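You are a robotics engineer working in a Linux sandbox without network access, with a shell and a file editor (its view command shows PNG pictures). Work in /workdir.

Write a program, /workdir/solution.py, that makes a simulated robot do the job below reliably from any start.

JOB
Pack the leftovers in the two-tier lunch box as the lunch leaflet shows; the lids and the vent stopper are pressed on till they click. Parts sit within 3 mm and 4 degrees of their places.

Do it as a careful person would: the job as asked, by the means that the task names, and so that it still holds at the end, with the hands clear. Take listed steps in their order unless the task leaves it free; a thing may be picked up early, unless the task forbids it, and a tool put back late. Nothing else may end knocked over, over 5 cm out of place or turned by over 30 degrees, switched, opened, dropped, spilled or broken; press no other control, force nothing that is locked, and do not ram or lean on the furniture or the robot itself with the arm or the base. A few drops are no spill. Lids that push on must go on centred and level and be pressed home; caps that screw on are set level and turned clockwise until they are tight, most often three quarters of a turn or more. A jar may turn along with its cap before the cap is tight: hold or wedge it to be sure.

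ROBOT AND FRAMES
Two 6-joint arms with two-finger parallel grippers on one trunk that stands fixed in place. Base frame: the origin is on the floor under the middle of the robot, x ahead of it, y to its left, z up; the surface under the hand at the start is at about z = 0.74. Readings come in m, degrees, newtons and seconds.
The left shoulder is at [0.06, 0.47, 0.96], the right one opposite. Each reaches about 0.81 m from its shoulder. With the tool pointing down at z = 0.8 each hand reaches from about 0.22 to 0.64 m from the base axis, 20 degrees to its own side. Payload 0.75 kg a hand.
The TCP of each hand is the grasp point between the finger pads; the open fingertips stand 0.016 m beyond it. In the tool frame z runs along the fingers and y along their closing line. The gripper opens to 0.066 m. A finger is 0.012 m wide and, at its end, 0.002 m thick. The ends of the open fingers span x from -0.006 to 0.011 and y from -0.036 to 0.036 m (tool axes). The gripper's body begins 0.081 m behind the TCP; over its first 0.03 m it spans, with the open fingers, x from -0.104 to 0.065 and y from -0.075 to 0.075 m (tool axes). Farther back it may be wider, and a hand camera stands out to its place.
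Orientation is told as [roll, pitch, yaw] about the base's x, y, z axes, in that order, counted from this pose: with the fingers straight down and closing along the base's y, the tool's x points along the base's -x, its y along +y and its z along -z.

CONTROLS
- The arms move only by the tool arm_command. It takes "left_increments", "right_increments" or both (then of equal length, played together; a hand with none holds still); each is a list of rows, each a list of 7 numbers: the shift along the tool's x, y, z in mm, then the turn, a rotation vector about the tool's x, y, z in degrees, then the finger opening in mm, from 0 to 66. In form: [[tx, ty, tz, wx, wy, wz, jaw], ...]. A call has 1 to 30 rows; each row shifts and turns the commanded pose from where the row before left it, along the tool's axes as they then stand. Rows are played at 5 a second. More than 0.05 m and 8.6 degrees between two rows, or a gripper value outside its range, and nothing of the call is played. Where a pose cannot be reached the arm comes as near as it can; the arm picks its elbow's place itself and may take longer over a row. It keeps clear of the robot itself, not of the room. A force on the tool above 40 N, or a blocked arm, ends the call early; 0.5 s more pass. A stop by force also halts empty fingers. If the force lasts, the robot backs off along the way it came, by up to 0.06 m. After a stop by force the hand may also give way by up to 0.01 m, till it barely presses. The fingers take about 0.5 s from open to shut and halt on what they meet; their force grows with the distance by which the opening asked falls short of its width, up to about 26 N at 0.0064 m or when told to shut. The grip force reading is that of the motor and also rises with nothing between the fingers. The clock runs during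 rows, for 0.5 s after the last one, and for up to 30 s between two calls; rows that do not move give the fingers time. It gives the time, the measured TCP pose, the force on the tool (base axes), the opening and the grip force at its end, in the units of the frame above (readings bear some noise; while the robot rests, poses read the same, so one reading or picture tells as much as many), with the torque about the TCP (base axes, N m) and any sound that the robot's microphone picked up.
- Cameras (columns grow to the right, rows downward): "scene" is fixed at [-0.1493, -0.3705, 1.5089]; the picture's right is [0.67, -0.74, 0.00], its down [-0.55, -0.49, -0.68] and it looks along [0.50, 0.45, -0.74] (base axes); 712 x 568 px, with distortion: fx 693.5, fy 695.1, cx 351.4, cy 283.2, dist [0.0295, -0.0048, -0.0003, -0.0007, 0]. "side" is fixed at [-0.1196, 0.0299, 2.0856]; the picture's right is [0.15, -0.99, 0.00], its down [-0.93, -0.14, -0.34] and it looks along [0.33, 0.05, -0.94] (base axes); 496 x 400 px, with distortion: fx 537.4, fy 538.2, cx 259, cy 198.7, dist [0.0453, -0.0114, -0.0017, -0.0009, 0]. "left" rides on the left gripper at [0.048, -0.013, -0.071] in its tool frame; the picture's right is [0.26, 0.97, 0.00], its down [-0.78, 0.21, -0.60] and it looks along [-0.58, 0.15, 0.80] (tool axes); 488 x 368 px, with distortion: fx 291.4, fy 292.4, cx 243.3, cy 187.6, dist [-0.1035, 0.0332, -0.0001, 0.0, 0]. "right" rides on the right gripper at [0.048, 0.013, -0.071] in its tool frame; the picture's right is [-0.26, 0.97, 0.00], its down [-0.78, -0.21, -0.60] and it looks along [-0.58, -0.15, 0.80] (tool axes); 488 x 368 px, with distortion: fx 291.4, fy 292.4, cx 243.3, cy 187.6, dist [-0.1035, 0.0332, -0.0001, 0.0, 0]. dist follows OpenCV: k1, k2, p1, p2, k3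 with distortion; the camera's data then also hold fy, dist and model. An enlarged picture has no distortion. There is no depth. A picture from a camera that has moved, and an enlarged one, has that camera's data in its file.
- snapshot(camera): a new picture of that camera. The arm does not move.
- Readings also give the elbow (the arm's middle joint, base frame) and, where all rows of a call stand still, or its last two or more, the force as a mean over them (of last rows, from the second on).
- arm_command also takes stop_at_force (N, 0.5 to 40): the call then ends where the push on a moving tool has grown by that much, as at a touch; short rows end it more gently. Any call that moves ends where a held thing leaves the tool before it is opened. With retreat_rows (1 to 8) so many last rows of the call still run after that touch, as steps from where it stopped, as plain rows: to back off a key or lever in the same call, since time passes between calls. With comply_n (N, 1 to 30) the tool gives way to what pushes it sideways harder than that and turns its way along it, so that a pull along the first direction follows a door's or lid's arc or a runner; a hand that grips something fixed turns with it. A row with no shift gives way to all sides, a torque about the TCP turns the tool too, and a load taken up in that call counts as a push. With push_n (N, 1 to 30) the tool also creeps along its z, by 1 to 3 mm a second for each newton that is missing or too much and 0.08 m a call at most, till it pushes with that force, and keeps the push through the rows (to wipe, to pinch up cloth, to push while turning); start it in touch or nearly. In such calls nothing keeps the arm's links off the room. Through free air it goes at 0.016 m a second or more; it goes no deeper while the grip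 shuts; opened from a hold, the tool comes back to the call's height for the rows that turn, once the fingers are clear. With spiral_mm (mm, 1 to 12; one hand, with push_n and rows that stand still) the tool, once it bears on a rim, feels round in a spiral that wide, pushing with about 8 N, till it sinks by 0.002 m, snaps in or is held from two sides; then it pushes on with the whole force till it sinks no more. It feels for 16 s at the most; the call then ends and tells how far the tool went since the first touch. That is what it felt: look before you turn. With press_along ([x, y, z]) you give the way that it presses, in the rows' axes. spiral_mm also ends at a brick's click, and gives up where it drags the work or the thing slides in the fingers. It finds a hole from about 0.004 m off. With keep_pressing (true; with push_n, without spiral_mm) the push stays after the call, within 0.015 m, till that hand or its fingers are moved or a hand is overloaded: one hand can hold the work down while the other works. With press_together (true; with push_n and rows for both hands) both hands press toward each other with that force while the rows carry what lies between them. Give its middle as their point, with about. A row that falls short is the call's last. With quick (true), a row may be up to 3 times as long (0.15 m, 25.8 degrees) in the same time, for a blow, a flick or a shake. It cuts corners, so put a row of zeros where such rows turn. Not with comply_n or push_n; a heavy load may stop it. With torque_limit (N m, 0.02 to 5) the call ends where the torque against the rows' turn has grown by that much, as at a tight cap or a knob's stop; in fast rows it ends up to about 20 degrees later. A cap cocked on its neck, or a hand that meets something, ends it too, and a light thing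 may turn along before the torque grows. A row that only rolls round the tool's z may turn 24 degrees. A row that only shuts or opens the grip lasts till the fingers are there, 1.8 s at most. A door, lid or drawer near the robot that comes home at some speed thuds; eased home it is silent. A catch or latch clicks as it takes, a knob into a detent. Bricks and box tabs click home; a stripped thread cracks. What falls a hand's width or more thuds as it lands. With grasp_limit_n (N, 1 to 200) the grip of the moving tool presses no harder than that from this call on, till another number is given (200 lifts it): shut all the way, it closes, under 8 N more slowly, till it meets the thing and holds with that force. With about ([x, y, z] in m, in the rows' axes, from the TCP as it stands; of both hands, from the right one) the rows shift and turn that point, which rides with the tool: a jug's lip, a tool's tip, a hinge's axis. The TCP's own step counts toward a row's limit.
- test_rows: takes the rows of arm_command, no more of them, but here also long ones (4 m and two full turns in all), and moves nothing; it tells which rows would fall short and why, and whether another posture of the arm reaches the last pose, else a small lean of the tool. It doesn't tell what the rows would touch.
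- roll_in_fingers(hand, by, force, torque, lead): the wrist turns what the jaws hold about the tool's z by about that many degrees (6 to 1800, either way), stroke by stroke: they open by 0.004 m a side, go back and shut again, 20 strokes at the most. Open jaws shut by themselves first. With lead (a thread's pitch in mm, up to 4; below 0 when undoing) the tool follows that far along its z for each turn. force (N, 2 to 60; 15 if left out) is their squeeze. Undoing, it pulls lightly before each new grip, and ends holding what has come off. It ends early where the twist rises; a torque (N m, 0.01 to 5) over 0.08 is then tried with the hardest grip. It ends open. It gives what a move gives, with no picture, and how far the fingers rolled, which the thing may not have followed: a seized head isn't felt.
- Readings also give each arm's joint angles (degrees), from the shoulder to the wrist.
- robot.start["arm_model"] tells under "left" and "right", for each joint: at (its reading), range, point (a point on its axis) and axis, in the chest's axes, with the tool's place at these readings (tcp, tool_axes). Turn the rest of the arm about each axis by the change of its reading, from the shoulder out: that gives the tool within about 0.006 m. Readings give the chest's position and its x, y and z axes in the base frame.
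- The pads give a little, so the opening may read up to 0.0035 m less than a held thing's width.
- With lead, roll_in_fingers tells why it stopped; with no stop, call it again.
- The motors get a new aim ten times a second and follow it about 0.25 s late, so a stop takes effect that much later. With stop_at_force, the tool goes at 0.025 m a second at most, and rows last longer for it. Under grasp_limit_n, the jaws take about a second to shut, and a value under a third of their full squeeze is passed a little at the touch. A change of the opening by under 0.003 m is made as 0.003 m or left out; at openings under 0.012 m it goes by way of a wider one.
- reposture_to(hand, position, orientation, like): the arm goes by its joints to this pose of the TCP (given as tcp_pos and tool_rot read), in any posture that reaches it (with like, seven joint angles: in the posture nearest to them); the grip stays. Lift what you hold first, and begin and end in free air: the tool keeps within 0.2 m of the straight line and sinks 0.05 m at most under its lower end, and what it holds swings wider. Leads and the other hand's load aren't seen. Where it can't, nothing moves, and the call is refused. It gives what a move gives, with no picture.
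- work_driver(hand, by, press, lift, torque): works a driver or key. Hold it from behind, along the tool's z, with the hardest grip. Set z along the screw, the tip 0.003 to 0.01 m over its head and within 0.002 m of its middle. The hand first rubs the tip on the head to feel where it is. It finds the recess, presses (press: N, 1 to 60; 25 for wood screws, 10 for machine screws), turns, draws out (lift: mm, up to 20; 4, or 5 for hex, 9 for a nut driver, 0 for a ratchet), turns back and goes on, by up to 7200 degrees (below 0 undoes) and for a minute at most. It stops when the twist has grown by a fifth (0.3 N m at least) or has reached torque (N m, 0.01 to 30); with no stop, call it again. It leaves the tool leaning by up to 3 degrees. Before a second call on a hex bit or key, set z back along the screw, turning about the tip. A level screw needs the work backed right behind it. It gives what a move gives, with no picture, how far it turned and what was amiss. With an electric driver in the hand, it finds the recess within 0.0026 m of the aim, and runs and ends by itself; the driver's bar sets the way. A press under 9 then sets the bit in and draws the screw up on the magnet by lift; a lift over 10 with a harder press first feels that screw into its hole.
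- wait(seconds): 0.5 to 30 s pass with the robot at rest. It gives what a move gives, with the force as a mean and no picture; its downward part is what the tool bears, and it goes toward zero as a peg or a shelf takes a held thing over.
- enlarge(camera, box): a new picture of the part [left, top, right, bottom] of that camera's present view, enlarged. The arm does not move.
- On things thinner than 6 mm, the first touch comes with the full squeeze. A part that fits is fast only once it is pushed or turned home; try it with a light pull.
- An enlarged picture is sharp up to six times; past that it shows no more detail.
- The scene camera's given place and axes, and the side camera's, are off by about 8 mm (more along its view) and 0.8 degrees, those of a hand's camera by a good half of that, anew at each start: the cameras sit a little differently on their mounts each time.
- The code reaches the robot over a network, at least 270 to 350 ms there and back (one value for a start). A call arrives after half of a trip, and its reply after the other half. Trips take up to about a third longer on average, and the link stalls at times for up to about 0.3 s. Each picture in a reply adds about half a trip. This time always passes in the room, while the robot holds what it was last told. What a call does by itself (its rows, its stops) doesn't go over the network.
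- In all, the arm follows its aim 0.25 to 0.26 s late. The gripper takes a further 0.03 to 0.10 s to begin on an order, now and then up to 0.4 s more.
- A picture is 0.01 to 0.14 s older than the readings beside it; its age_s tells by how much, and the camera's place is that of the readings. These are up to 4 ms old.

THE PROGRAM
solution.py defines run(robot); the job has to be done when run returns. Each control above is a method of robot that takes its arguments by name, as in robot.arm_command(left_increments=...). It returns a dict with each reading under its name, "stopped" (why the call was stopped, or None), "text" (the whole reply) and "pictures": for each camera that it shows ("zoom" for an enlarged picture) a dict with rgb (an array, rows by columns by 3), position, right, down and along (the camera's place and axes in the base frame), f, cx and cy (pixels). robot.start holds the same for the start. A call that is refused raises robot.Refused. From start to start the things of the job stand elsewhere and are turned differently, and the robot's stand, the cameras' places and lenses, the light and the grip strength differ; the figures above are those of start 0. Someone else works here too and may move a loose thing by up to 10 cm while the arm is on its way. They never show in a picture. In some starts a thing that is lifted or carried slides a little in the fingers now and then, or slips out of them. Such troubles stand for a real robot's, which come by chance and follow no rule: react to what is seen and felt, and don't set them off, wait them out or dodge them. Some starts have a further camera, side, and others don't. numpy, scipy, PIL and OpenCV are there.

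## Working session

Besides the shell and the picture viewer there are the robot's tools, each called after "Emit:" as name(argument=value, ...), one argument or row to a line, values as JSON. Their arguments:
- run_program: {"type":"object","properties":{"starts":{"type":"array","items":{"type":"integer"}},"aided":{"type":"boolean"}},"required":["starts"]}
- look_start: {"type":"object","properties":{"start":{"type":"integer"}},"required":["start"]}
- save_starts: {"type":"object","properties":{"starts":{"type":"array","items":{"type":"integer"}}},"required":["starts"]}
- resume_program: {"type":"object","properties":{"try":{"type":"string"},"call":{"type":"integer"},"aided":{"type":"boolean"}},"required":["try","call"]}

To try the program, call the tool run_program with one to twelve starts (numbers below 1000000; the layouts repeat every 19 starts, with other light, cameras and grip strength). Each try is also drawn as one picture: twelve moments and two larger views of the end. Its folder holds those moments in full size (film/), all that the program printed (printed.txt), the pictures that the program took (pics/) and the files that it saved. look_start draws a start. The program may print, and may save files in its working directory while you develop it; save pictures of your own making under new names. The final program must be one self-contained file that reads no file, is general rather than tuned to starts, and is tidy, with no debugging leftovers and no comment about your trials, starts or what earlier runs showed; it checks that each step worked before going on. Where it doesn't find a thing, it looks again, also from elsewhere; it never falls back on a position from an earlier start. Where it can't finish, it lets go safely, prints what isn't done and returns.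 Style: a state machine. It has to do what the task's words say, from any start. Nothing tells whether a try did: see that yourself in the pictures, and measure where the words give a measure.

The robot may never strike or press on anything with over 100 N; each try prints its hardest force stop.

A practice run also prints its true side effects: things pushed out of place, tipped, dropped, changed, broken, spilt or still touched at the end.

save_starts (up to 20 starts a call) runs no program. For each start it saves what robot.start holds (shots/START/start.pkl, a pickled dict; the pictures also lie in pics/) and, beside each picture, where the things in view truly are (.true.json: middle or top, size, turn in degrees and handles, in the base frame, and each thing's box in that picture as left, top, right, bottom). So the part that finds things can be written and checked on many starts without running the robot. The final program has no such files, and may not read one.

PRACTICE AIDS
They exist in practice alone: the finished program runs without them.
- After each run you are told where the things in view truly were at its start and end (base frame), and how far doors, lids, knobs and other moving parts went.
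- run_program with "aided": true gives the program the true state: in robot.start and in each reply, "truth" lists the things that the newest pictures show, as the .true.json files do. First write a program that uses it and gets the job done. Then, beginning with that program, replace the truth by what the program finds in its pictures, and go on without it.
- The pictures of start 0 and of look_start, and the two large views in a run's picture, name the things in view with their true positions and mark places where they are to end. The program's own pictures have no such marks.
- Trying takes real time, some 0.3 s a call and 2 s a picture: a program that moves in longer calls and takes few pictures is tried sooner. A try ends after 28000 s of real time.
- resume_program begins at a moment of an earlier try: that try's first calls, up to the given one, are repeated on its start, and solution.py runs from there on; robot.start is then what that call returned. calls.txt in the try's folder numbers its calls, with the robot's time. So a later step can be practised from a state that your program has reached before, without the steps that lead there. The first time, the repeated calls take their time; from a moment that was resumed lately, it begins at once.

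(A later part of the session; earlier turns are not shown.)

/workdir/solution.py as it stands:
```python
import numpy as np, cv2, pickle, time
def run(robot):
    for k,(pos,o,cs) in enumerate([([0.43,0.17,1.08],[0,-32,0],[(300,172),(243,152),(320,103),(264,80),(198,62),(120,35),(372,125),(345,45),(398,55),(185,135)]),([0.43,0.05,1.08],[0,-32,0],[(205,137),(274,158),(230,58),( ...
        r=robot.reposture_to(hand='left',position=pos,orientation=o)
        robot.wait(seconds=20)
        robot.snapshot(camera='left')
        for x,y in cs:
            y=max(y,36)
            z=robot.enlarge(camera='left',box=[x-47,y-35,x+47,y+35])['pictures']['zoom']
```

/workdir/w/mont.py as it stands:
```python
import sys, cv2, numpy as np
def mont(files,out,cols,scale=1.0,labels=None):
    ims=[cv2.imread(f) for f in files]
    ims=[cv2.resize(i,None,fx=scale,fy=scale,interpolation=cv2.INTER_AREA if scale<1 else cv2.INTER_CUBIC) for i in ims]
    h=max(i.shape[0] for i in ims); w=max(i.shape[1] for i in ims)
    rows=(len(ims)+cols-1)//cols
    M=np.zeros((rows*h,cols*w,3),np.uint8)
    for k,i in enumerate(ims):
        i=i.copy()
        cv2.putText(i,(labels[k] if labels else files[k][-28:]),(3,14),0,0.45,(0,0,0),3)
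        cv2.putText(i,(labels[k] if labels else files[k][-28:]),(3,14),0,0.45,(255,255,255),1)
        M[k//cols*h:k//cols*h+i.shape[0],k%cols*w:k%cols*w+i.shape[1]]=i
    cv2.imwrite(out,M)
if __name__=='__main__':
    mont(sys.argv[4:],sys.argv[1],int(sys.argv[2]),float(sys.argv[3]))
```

View /workdir/w/a.png

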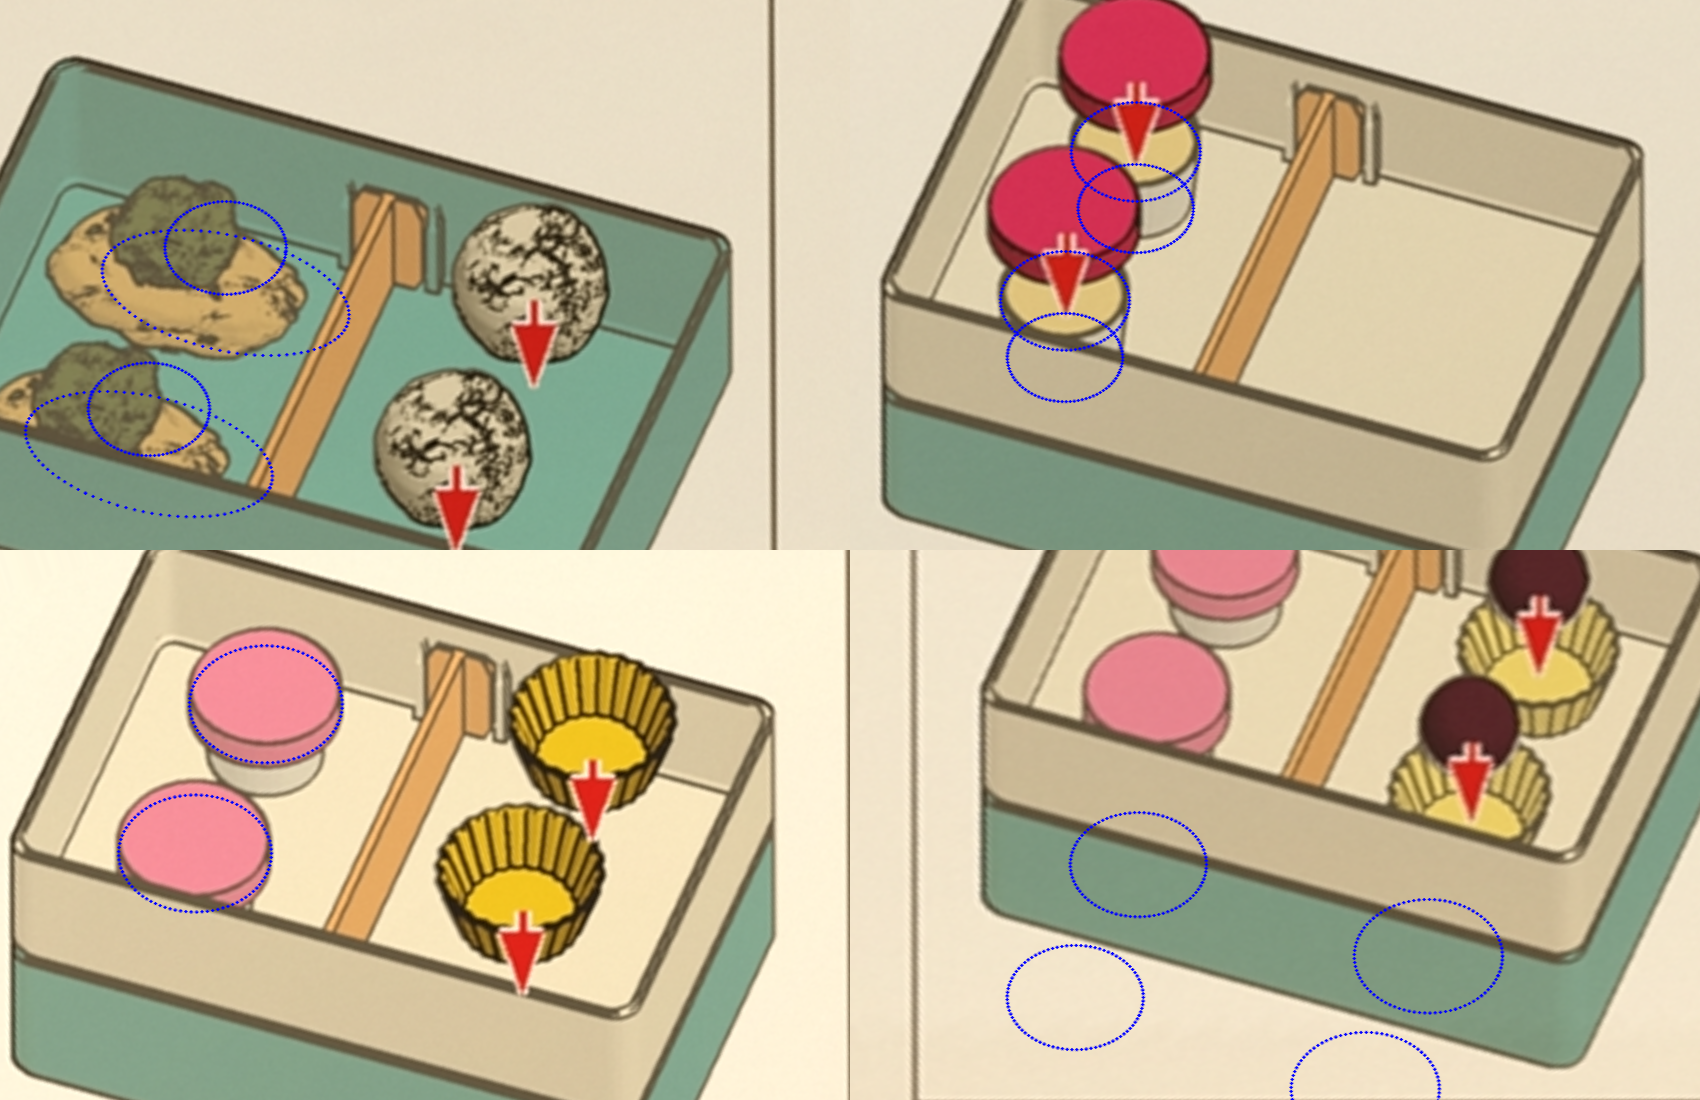

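```bash
cd /workdir
cat > w/base.py <<'E'
import numpy as np, cv2, pickle, time
from scipy.spatial.transform import Rotation as Rot
R0=np.diag([-1.,1,-1])
def Rof(rpy): return Rot.from_euler('xyz',rpy,degrees=True).as_matrix()@R0
def rpy_of(R): return Rot.from_matrix(R@R0).as_euler('xyz',degrees=True)
class Rec:
    def __init__(s,robot):
        s.robot=robot; s.log=[('start',{},robot.start,None)]; s.cmd={}; s.jaw={'left':66,'right':66}; s.last=robot.start
    def call(s,name,**k):
        r=getattr(s.robot,name)(**k)
        if 'time_s' in r: s.last=r
        s.log.append((name,k,r,{h:(p.copy(),R.copy()) for h,(p,R) in s.cmd.items()})); return r
    def repost(s,h,p,rpy):
        s.cmd[h]=(np.array(p,float),Rof(rpy)); return s.call('reposture_to',hand=h,position=[float(x) for x in p],orientation=[float(x) for x in rpy])
    def go(s,h,p,rpy,step=0.03,jaw=None,hold=1,**k):
        if jaw is not None: s.jaw[h]=jaw
        p0,Ra=s.cmd[h]; p=np.array(p,float); Rb=Rof(rpy); w=Rot.from_matrix(Ra.T@Rb).as_rotvec()
        n=int(max(1,np.ceil(np.linalg.norm(p-p0)/step),np.ceil(np.degrees(np.linalg.norm(w))/7)))
        rows=[]
        for i in range(n):
            Ri=Ra@Rot.from_rotvec(w*i/n).as_matrix()
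            rows.append([*(Ri.T@(p-p0)/n*1000),*np.degrees(w/n),s.jaw[h]])
        rows+=[[0,0,0,0,0,0,s.jaw[h]]]*hold
        s.cmd[h]=(p,Rb)
        return s.call('arm_command',**{h+'_increments':[[float(x) for x in r] for r in rows]},**k)
    def save(s): pickle.dump(s.log,open('log.pkl','wb'))
E
cat w/base.py - > solution.py <<'E'
def run(robot):
    r=Rec(robot); S=robot.start['pictures']['scene']
    def zoom_at(P,half):
        d=np.array(P)-S['position']; z=d@S['along']; u=S['cx']+S['f']*(d@S['right'])/z; v=S['cy']+S['f']*(d@S['down'])/z; w=half*S['f']/z
        return r.call('enlarge',camera='scene',box=[int(max(0,u-w*1.25)),int(max(0,v-w)),int(u+w*1.25),int(v+w)])
    try:
        r.repost('right',[0.35,-0.4,1.05],[0,0,0])
        P=np.array([0.3,0.08,0.93]); v=P-S['position']; v/=np.linalg.norm(v)
        z=np.array([0,0,-1.]); z-=v*(z@v); z/=np.linalg.norm(z)
        R=np.c_[-v,np.cross(z,-v),z]
        r.repost('left',P,rpy_of(R)); r.call('wait',seconds=2)
        zoom_at(P-z*0.04,0.075); zoom_at(P-z*0.08,0.14)
        r.go('left',P,rpy_of(R),jaw=0); zoom_at(P-z*0.04,0.075)
        R2=R@Rot.from_euler('z',90,degrees=True).as_matrix()
        r.go('left',P,rpy_of(R2),jaw=0); zoom_at(P-z*0.04,0.075);zoom_at(P-z*0.08,0.14)
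        r.repost('left',[0.36,0.13,1.0],[0,0,0])
        for jaw in (66,50,35,20,0):
            r.go('left',[0.36,0.13,1.0],[0,0,0],jaw=jaw,hold=4); r.call('enlarge',camera='left',box=[0,0,488,368]); r.call('enlarge',camera='left',box=[130,60,400,260])
        r.jaw['left']=66
        rng=np.random.default_rng(0)
        for h in ('left','right'):
            r.repost(h,[0.36,0.13,1.0],[0,0,0]); r.jaw[h]=66
            for i in range(26):
                yaw=rng.choice([-90,-45,0,0,45,90]) if i>5 else 0
                c=np.array([0.38,0.13]) if (h=='right' or i%3) else np.array([0.40,0.36])
                p=[c[0]+rng.uniform(-.03,.03),c[1]+rng.uniform(-.04,.04),rng.uniform(0.86,0.98)]
                r.go(h,p,[rng.uniform(-8,8),rng.uniform(0,20),yaw],hold=2)
                r.call('enlarge',camera=h,box=[0,0,488,368]); r.call('wait',seconds=0.5)
            r.go(h,[0.36,0.13,0.92],[0,0,0])
            for ax in range(3):
                p=np.array([0.36,0.13,0.92])
                for d in [2]*6+[-2]*12+[2]*6:
                    p[ax]+=d/1000; r.go(h,p,[0,0,0],hold=1)
            r.repost(h,[0.3,0.45 if h=='left' else -0.4,1.05],[0,0,0])
    finally: r.save()
E
```

```text
(no output)
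```

Emit:
run_program(
  starts=[5,13],
  aided=true,
)

```text
start 5: the program crashed; ended at 254 s after 180 calls; force stops 0; side effects: none; picture: runs/007_start5/film.png
truly, at the start (base frame, m): lower lunch box tier middle [0.397, 0.121, 0.767], turned -88.0 degrees; upper lunch box tier middle [0.426, 0.37, 0.771], turned -90.0 degrees; divider middle [0.27, 0.513, 0.762], turned -90.0 degrees; leftover chicken piece middle [0.233, -0.055, 0.755], turned -95.0 degrees; leftover spinach clump middle [0.306, -0.038, 0.752], turned -90.0 degrees; rice ball middle [0.306, -0.172, 0.76], turned -90.0 degrees; sauce pot middle [0.384, -0.038, 0.757], turned -90.0 degrees; fluted cup middle [0.551, -0.162, 0.751], turned 101.0 degrees; small plum middle [0.463, -0.184, 0.759], turned -90.0 degrees; divider middle [0.426, 0.513, 0.762], turned -90.0 degrees; leftover chicken piece middle [0.233, -0.16, 0.755], turned -85.0 degrees; leftover spinach clump middle [0.324, -0.091, 0.752], turned -70.0 degrees; rice ball middle [0.289, -0.249, 0.76], turned 131.0 degrees; sauce pot middle [0.451, -0.026, 0.757], turned 40.0 degrees; fluted cup middle [0.463, -0.114, 0.755], turned -90.0 degrees; small plum middle [0.463, -0.246, 0.759], turned -90.0 degrees
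truly, at the end (base frame, m): lower lunch box tier middle [0.397, 0.121, 0.767], turned -88.0 degrees; upper lunch box tier middle [0.426, 0.37, 0.771], turned -90.0 degrees; divider middle [0.27, 0.513, 0.762], turned -90.0 degrees; leftover chicken piece middle [0.233, -0.055, 0.755], turned -95.0 degrees; leftover spinach clump middle [0.306, -0.038, 0.752], turned -90.0 degrees; rice ball middle [0.306, -0.172, 0.76], turned -90.0 degrees; sauce pot middle [0.384, -0.038, 0.757], turned -90.0 degrees; fluted cup middle [0.551, -0.162, 0.751], turned 101.0 degrees; small plum middle [0.463, -0.184, 0.759], turned -90.0 degrees; divider middle [0.426, 0.513, 0.762], turned -90.0 degrees; leftover chicken piece middle [0.233, -0.16, 0.755], turned -85.0 degrees; leftover spinach clump middle [0.324, -0.091, 0.752], turned -70.0 degrees; rice ball middle [0.289, -0.249, 0.76], turned 131.0 degrees; sauce pot middle [0.451, -0.026, 0.757], turned 40.0 degrees; fluted cup middle [0.463, -0.114, 0.755], turned -90.0 degrees; small plum middle [0.463, -0.246, 0.759], turned -90.0 degrees
Traceback (most recent call last):
  File "solution.py", line 48, in run
    r.repost(h,[0.36,0.13,1.0],[0,0,0]); r.jaw[h]=66
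    ~~~~~~~~^^^^^^^^^^^^^^^^^^^^^^^^^^^
  File "solution.py", line 14, in repost
    s.cmd[h]=(np.array(p,float),Rof(rpy)); return s.call('reposture_to',hand=h,position=[float(x) for x in p],orientation=[float(x) for x in rpy])
                                                  ~~~~~~^^^^^^^^^^^^^^^^^^^^^^^^^^^^^^^^^^^^^^^^^^^^^^^^^^^^^^^^^^^^^^^^^^^^^^^^^^^^^^^^^^^^^^^^^^
  File "solution.py", line 10, in call
    r=getattr(s.robot,name)(**k)
Refused: it found no way there; nothing moved

start 13: the program crashed; ended at 257 s after 180 calls; force stops 0; side effects: none; picture: runs/007_start13/film.png
truly, at the start (base frame, m): lower lunch box tier middle [0.362, 0.131, 0.767], turned 89.0 degrees; upper lunch box tier middle [0.426, 0.37, 0.771], turned -90.0 degrees; divider middle [0.27, 0.513, 0.762], turned -90.0 degrees; leftover chicken piece middle [0.233, -0.055, 0.755], turned -95.0 degrees; leftover spinach clump middle [0.306, -0.038, 0.752], turned -90.0 degrees; rice ball middle [0.306, -0.172, 0.76], turned -90.0 degrees; sauce pot middle [0.384, -0.038, 0.757], turned -90.0 degrees; fluted cup middle [0.463, -0.04, 0.755], turned -90.0 degrees; small plum middle [0.463, -0.184, 0.759], turned -90.0 degrees; divider middle [0.426, 0.513, 0.762], turned -90.0 degrees; leftover chicken piece middle [0.233, -0.16, 0.755], turned -85.0 degrees; leftover spinach clump middle [0.299, -0.117, 0.752], turned 5.0 degrees; rice ball middle [0.306, -0.242, 0.76], turned -10.0 degrees; sauce pot middle [0.384, -0.106, 0.757], turned -90.0 degrees; fluted cup middle [0.571, -0.104, 0.751], turned 145.0 degrees; small plum middle [0.463, -0.246, 0.759], turned -90.0 degrees
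truly, at the end (base frame, m): lower lunch box tier middle [0.362, 0.131, 0.767], turned 89.0 degrees; upper lunch box tier middle [0.426, 0.37, 0.771], turned -90.0 degrees; divider middle [0.27, 0.513, 0.762], turned -90.0 degrees; leftover chicken piece middle [0.233, -0.055, 0.755], turned -95.0 degrees; leftover spinach clump middle [0.306, -0.038, 0.752], turned -90.0 degrees; rice ball middle [0.306, -0.172, 0.76], turned -90.0 degrees; sauce pot middle [0.384, -0.038, 0.757], turned -90.0 degrees; fluted cup middle [0.463, -0.04, 0.755], turned -90.0 degrees; small plum middle [0.463, -0.184, 0.759], turned -90.0 degrees; divider middle [0.426, 0.513, 0.762], turned -90.0 degrees; leftover chicken piece middle [0.233, -0.16, 0.755], turned -85.0 degrees; leftover spinach clump middle [0.299, -0.117, 0.752], turned 5.0 degrees; rice ball middle [0.306, -0.242, 0.76], turned -10.0 degrees; sauce pot middle [0.384, -0.106, 0.757], turned -90.0 degrees; fluted cup middle [0.571, -0.104, 0.751], turned 145.0 degrees; small plum middle [0.463, -0.246, 0.759], turned -90.0 degrees
Traceback (most recent call last):
  File "solution.py", line 48, in run
    r.repost(h,[0.36,0.13,1.0],[0,0,0]); r.jaw[h]=66
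    ~~~~~~~~^^^^^^^^^^^^^^^^^^^^^^^^^^^
  File "solution.py", line 14, in repost
    s.cmd[h]=(np.array(p,float),Rof(rpy)); return s.call('reposture_to',hand=h,position=[float(x) for x in p],orientation=[float(x) for x in rpy])
                                                  ~~~~~~^^^^^^^^^^^^^^^^^^^^^^^^^^^^^^^^^^^^^^^^^^^^^^^^^^^^^^^^^^^^^^^^^^^^^^^^^^^^^^^^^^^^^^^^^^
  File "solution.py", line 10, in call
    r=getattr(s.robot,name)(**k)
Refused: it found no way there; nothing moved
```

```bash
cd /workdir; ls -la --time-style=full-iso runs/*/log.pkl; d=$(ls -d runs/* | tail -1); python3 w/mont.py w/a.png 3 0.9 $(ls $d/pics/*zoom.png | head -5)
```

```text
-rw-r--r-- 1 agent agent 29394272 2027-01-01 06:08:23.201278479 +0000 runs/007_start13/log.pkl
-rw-r--r-- 1 agent agent 29393467 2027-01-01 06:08:22.841278461 +0000 runs/007_start5/log.pkl
```

View /workdir/w/a.png

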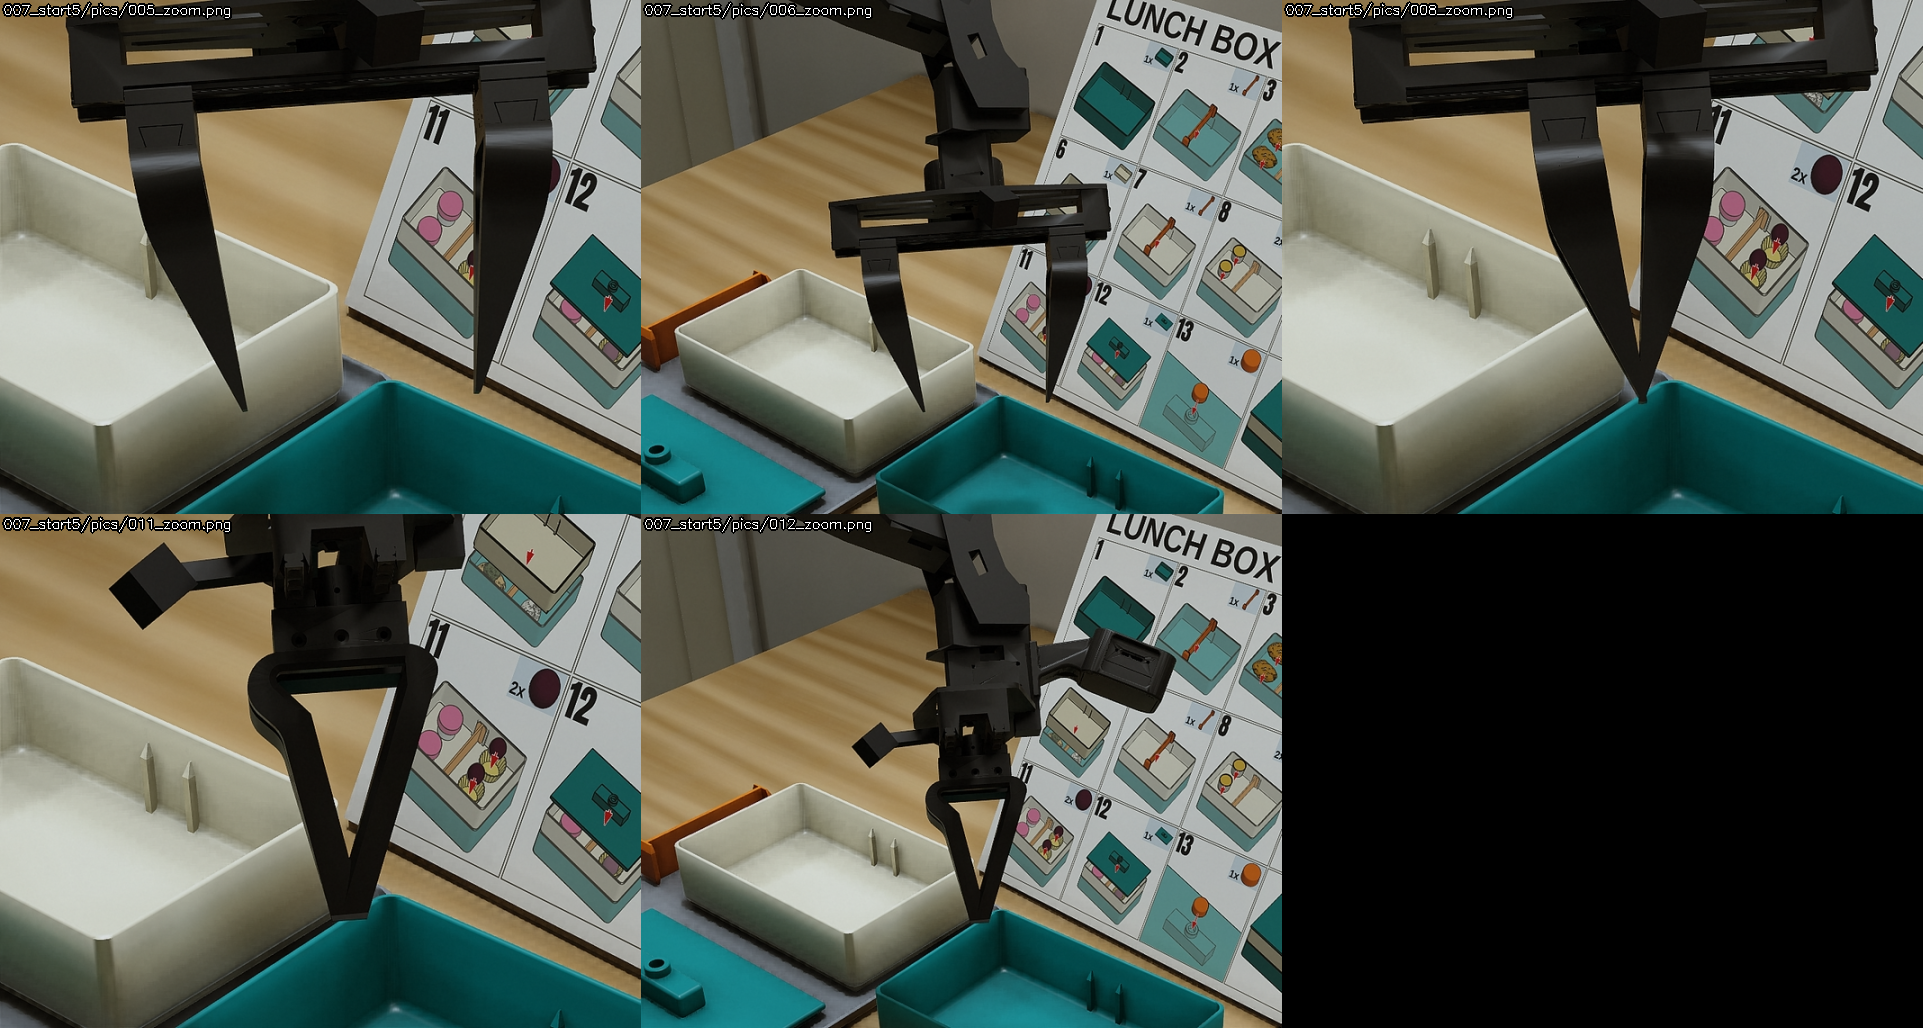

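```bash
cd /workdir
d=runs/007_start5; F=($(ls $d/pics/*zoom.png)); python3 w/mont.py w/a.png 4 1 ${F[5]} ${F[6]} ${F[10]} ${F[14]} ${F[16]} ${F[17]} ${F[18]} ${F[22]} ${F[23]} ${F[25]} ${F[26]} ${F[28]}
```

```text
(no output)
```

View /workdir/w/a.png

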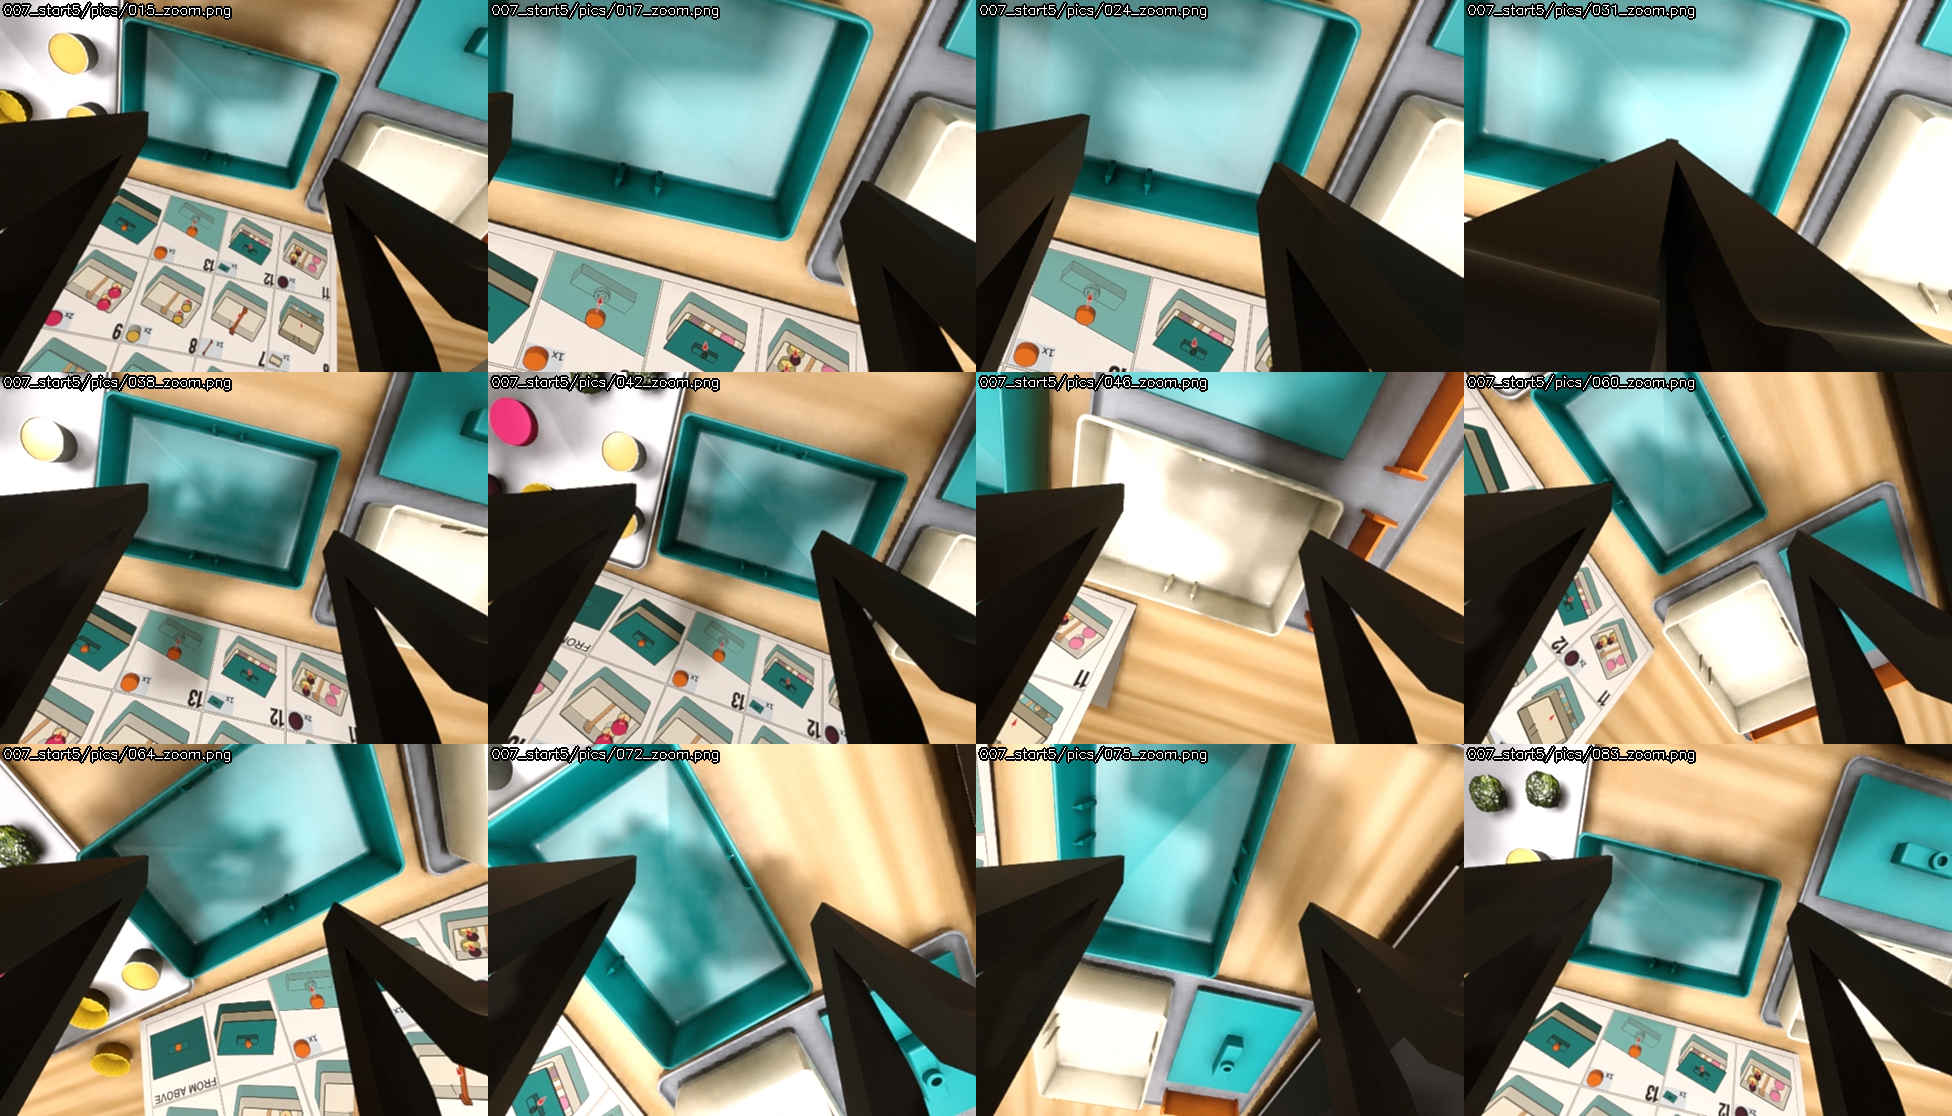

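```bash
cd /workdir; cat > w/study.py <<'E'
import pickle, sys, numpy as np, cv2
from scipy.spatial.transform import Rotation as Rot
from scipy.optimize import least_squares
from scipy import ndimage as ndi
np.set_printoptions(precision=2,suppress=True,linewidth=200)
R0=np.diag([-1.,1,-1])
def Rof(rpy): return Rot.from_euler('xyz',rpy,degrees=True).as_matrix()@R0
def TT(R,p):
    T=np.eye(4);T[:3,:3]=R;T[:3,3]=p;return T
def ortho(R):
    u,_,v=np.linalg.svd(R);return u@v
def rv(w): return cv2.Rodrigues(np.array(w,float))[0]
def lg(R): return Rot.from_matrix(R).as_rotvec()
def EXP(x): return TT(rv(x[3:6]),x[:3])
J=[0,1,3,4,5,6]
class Kin:
    def __init__(s,m):
        s.q0=np.radians(m['at'])[J]; s.P=np.array(m['point'])[J]+[0,0,0.96]; s.A=np.array(m['axis'])[J]; s.A/=np.linalg.norm(s.A,axis=1)[:,None]
        s.T0=TT(ortho(np.array(m['tool_axes']).T),np.array(m['tcp'])+[0,0,0.96])
    def fk(s,q,full=False):
        T=np.eye(4);P=[];A=[];Ts=[]
        for i in range(6):
            P.append(T[:3,:3]@s.P[i]+T[:3,3]);A.append(T[:3,:3]@s.A[i])
            R=rv(s.A[i]*(q[i]-s.q0[i])); T=T@TT(R,s.P[i]-R@s.P[i]); Ts.append(T)
        T=T@s.T0
        return (T,np.array(P),np.array(A)) if full else T
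    def ik(s,T,q):
        q=q.copy()
        for _ in range(20):
            F,P,A=s.fk(q,True); e=np.r_[T[:3,3]-F[:3,3],lg(T[:3,:3]@F[:3,:3].T)]
            q+=np.linalg.solve(np.vstack([np.cross(A,F[:3,3]-P).T,A.T]),e)
            if abs(e).max()<1e-7:break
        return q
def camT(p): return TT(ortho(np.c_[p['right'],p['down'],p['along']]),p['position'])
def rrect(a,b,r,n=5):
    P=[]
    for k,(sx,sy) in enumerate([(1,1),(-1,1),(-1,-1),(1,-1)]):
        t=np.radians(np.linspace(0,90,n)+90*k); P.append(np.c_[sx*(a-r)+r*np.cos(t),sy*(b-r)+r*np.sin(t)])
    return np.vstack(P)
def prism(ring,z0,z1): return np.vstack([np.c_[ring,np.full(len(ring),z)] for z in (z0,z1)])
def proj(p,T,X):
    c=(X-T[:3,3])@T[:3,:3]; return np.c_[p['cx']+p['f']*c[:,0]/c[:,2],p['cy']+p['f']*c[:,1]/c[:,2]]
def hull_samples(p,T,X,step=5):
    u=proj(p,T,X); h=cv2.convexHull(u.astype(np.float32),returnPoints=False)[:,0]; out=[];N=[]
    for i,j in zip(h,np.roll(h,-1)):
        d=u[j]-u[i]; L=np.linalg.norm(d); n=int(min(L,1500)/step)
        for k in range(n): out.append(X[i]+(X[j]-X[i])*(k+.5)/n); N.append([d[1]/L,-d[0]/L])
    return np.array(out),np.array(N)
def measure(p,T,X,score,bad,rad):
    P,N=hull_samples(p,T,X); u=proj(p,T,P); t=np.arange(-rad-2,rad+2.1,.5); S=u[:,None]+t[None,:,None]*N[:,None]
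    pr=ndi.map_coordinates(score,[S[...,1],S[...,0]],order=1,mode='nearest'); b=ndi.map_coordinates(bad,[S[...,1],S[...,0]],order=0,cval=1)
    g=-ndi.gaussian_filter1d(pr,1.5,axis=1,order=1)*(1-b); k=g[:,1:-1].argmax(1)+1; i=np.arange(len(k))
    a,c,d=g[i,k-1],g[i,k],g[i,k+1]; off=t[k]+.25*np.clip((a-d)/(a-2*c+d-1e-9),-1,1)
    ok=(c>0.02)&(a>0)&(d>0)&(b[:,len(t)//2]==0)
    return P[ok],N[ok],((u*N).sum(1)+off)[ok]
def place(X,x,y,yaw,z): return X@rv([0,0,np.radians(yaw)]).T+[x,y,z]
if __name__=='__main__':
  for run in sys.argv[1:]:
    log=pickle.load(open(run+'/log.pkl','rb')); st=log[0][2]; kin=Kin(st['arm_model']['left'])
    tr={t['name']:t for t in st['truth']}; lo=tr['lower lunch box tier']; up=tr['upper lunch box tier']
    XL=place(prism(rrect(.098,.065,.007),0.0005,.0535),*lo['centre'][:2],lo['yaw'],.74)
    XU=place(prism(rrect(.098,.065,.007),0.0065,.0535),*up['centre'][:2],up['yaw'],.744)
    out=[];E=np.eye(4);vis=[]
    for i,(n,k,r,cmd) in enumerate(log):
        if n=='enlarge' and k['camera']=='left' and k['box'][0]==0 and log[i+1][0]=='wait':
            p=r['pictures']['zoom']; im=cv2.GaussianBlur(p['rgb'].astype(np.float32),(0,0),.7); R,G,B=im.transpose(2,0,1)
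            teal=np.clip((np.minimum(G,B*1.2)-R)/150+0.1,0,.3)*3
            teal=np.clip((B-R)/(B+R+30),-.3,.3)
            cream=B/(R+1)*0+im.min(2)/255
            bad=ndi.binary_dilation(im.max(2)<45,iterations=3)&~(teal>0.15); bad=bad.astype(float)
            Tn=camT(p); T=Tn@E
            for rad in (40,25,12,6,3,3):
                M=[measure(p,T,XL,teal,bad,rad)]
                if rad<10: M.append(measure(p,T,XU,cream,bad,rad))
                P,N,d=[np.concatenate(x) for x in zip(*M)]
                f=lambda x:np.r_[(proj(p,T@EXP(x),P)*N).sum(1)-d,(np.linalg.inv(Tn@E)@T@EXP(x))[:3,3]*(rad*10),lg((np.linalg.inv(Tn@E)@T@EXP(x))[:3,:3])*rad*2]
                o=least_squares(f,np.zeros(6),loss='cauchy',f_scale=rad/6); T=T@EXP(o.x)
            e=np.linalg.inv(Tn)@T; inl=(abs(o.fun)<.7).sum()
            if not out: E=e
            q=kin.ik(Tn@np.linalg.inv(np.linalg.inv(TT(Rof(st['left_tool_rot']),st['left_tcp_pos']))@camT(st['pictures']['left'])),np.radians(log[i-1][2]['left_joint angles'])[J])
            print(i,len(M[0][0]),len(M[1][0]),inl,np.degrees(q),(T[:3,3]-Tn[:3,3])*1000,np.degrees(lg(T[:3,:3]@Tn[:3,:3].T)))
            out.append(dict(i=i,q=q,T=T,Tn=Tn,P=P[abs(o.fun[:-6])<1],N=N[abs(o.fun[:-6])<1],d=d[abs(o.fun[:-6])<1],nl=int((abs(o.fun[:len(M[0][0])])<1).sum()),p={k:p[k] for k in('f','cx','cy')},cmd=cmd['left'],r=log[i-1][2]))
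            v=p['rgb'][...,::-1].copy()
            for X in(XL,XU):
                for u in proj(p,T,hull_samples(p,T,X)[0]): cv2.circle(v,tuple(np.clip(u,-9,999).round().astype(int)),1,(0,0,255),-1)
            vis.append(cv2.resize(v,None,fx=.55,fy=.55,interpolation=cv2.INTER_AREA))
    pickle.dump(out,open(run+'/poses.pkl','wb')); vis+=[vis[0]*0]*(28-len(vis))
    cv2.imwrite(run+'/vis.png',np.vstack([np.hstack(vis[i:i+7]) for i in range(0,28,7)]))
E
python3 w/study.py runs/007_start5; cat $(ls runs/007_start5/pics/*zoom.json | sed -n 6p)
```

```text
29 0 112 113 [ 14.31  21.55 101.55  11.66  71.53  10.02] [-1.08 15.41  0.77] [-4.53 -0.59  2.52]
32 121 26 125 [38.96 37.38 58.77 11.17 99.65 39.15] [ 2.04 10.04  8.18] [-5.06  2.47  0.82]
35 106 10 108 [42.09 37.59 56.76 15.15 93.59 43.17] [-2.51 10.7   9.  ] [-4.93  1.46  0.85]
38 0 118 81 [ 11.57   7.   110.63   4.87  72.02  10.13] [-12.69  12.49  -1.54] [-6.51 -2.26  0.68]
41 96 25 98 [48.43 32.09 68.31  7.23 90.25 47.51] [ 9.86  7.87 13.78] [-4.21  5.12  1.36]
44 107 67 136 [41.03 26.17 73.62  6.06 94.55 40.51] [2.11 9.72 7.89] [-5.07  2.98  1.4 ]
47 0 60 64 [ 19.58   5.   108.68   6.51  66.72 106.68] [ -4.49 -17.18  10.25] [ 3.92 -1.    0.27]
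50 95 74 146 [38.81 17.26 85.67 11.68 77.17 81.73] [2.95 8.57 9.4 ] [-4.76  2.36  1.19]
53 124 4 125 [49.55 32.11 74.11 -5.78 80.16  6.04] [1.25 6.26 3.64] [-3.87  3.29  1.57]
56 50 68 109 [ 25.8    9.79 100.01  -6.27  75.2  -17.52] [ 8.44 16.71  3.24] [-4.3   4.13  1.72]
59 136 35 141 [43.25 26.43 90.8  17.49 64.39 80.19] [-0.57  5.55  6.85] [-4.31  0.61  2.36]
62 98 63 133 [ 51.92  26.62  84.11  -2.81  66.26 142.8 ] [3.03 5.68 5.73] [-3.21  3.2   1.71]
65 0 0 6 [ 18.84  13.71 110.51  -4.56  66.76  20.65] [-0.67 14.79  4.49] [-4.84 -0.89  1.71]
68 94 46 130 [41.89 27.71 70.85 13.13 96.14 41.76] [24.75  4.63 17.58] [-4.38  7.48  1.42]
71 110 37 133 [49.   28.98 67.14 -6.7  95.27  3.78] [-3.5  13.81  0.85] [-5.08  2.43  0.44]
74 8 88 98 [18.35 15.63 99.51 -2.23 76.25 18.25] [21.13 15.16  9.22] [-4.52  6.9   2.26]
77 131 13 133 [43.97 38.21 71.94 -3.9  89.39 -0.57] [6.59 4.5  5.49] [-3.8   4.83  2.27]
80 110 15 121 [ 40.45  43.22  48.59  18.21 100.09  85.56] [-0.78  9.15 11.52] [-4.6   1.62  0.77]
83 17 47 56 [11.72 11.15 98.22  1.23 77.43 11.73] [-4.3  22.35 21.89] [-3.75  1.5   2.13]
86 142 0 134 [ 44.83  28.7   83.23  -6.72  75.   -42.61] [2.12 4.75 0.44] [-3.36  3.65  2.15]
89 119 4 119 [ 49.09  29.21  74.94  -3.6   92.42 -39.57] [4.03 5.45 1.4 ] [-3.58  4.44  1.64]
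92 0 51 56 [ 14.24   5.5  113.43   3.28  69.42 102.39] [ 0.47 -8.92 18.28] [ 2.52 -0.32  1.24]
95 114 34 127 [48.4  33.15 72.4   3.56 88.31 47.46] [ 3.34  7.57 12.32] [-4.77  4.04  1.16]
98 85 63 141 [ 50.25  22.96  80.16  -1.48  74.85 140.6 ] [3.4  4.88 6.71] [-3.42  3.37  1.21]
101 0 75 62 [ 14.7    7.64 103.27   4.75  74.77  58.36] [ -7.4  -56.     3.52] [10.29 -1.57  0.14]
104 113 39 141 [47.9  25.42 80.25 -6.81 82.97  4.06] [-5.2  11.11 -1.07] [-4.91  1.72  1.08]
{"position": [0.3136, 0.1158, 1.0505], "right": [-0.2502, 0.9673, 0.0412], "down": [0.7949, 0.181, 0.5791], "along": [0.5527, 0.1776, -0.8142], "f": 268.6, "cx": 243.2, "cy": 187.9, "age_s": 0.027}
```

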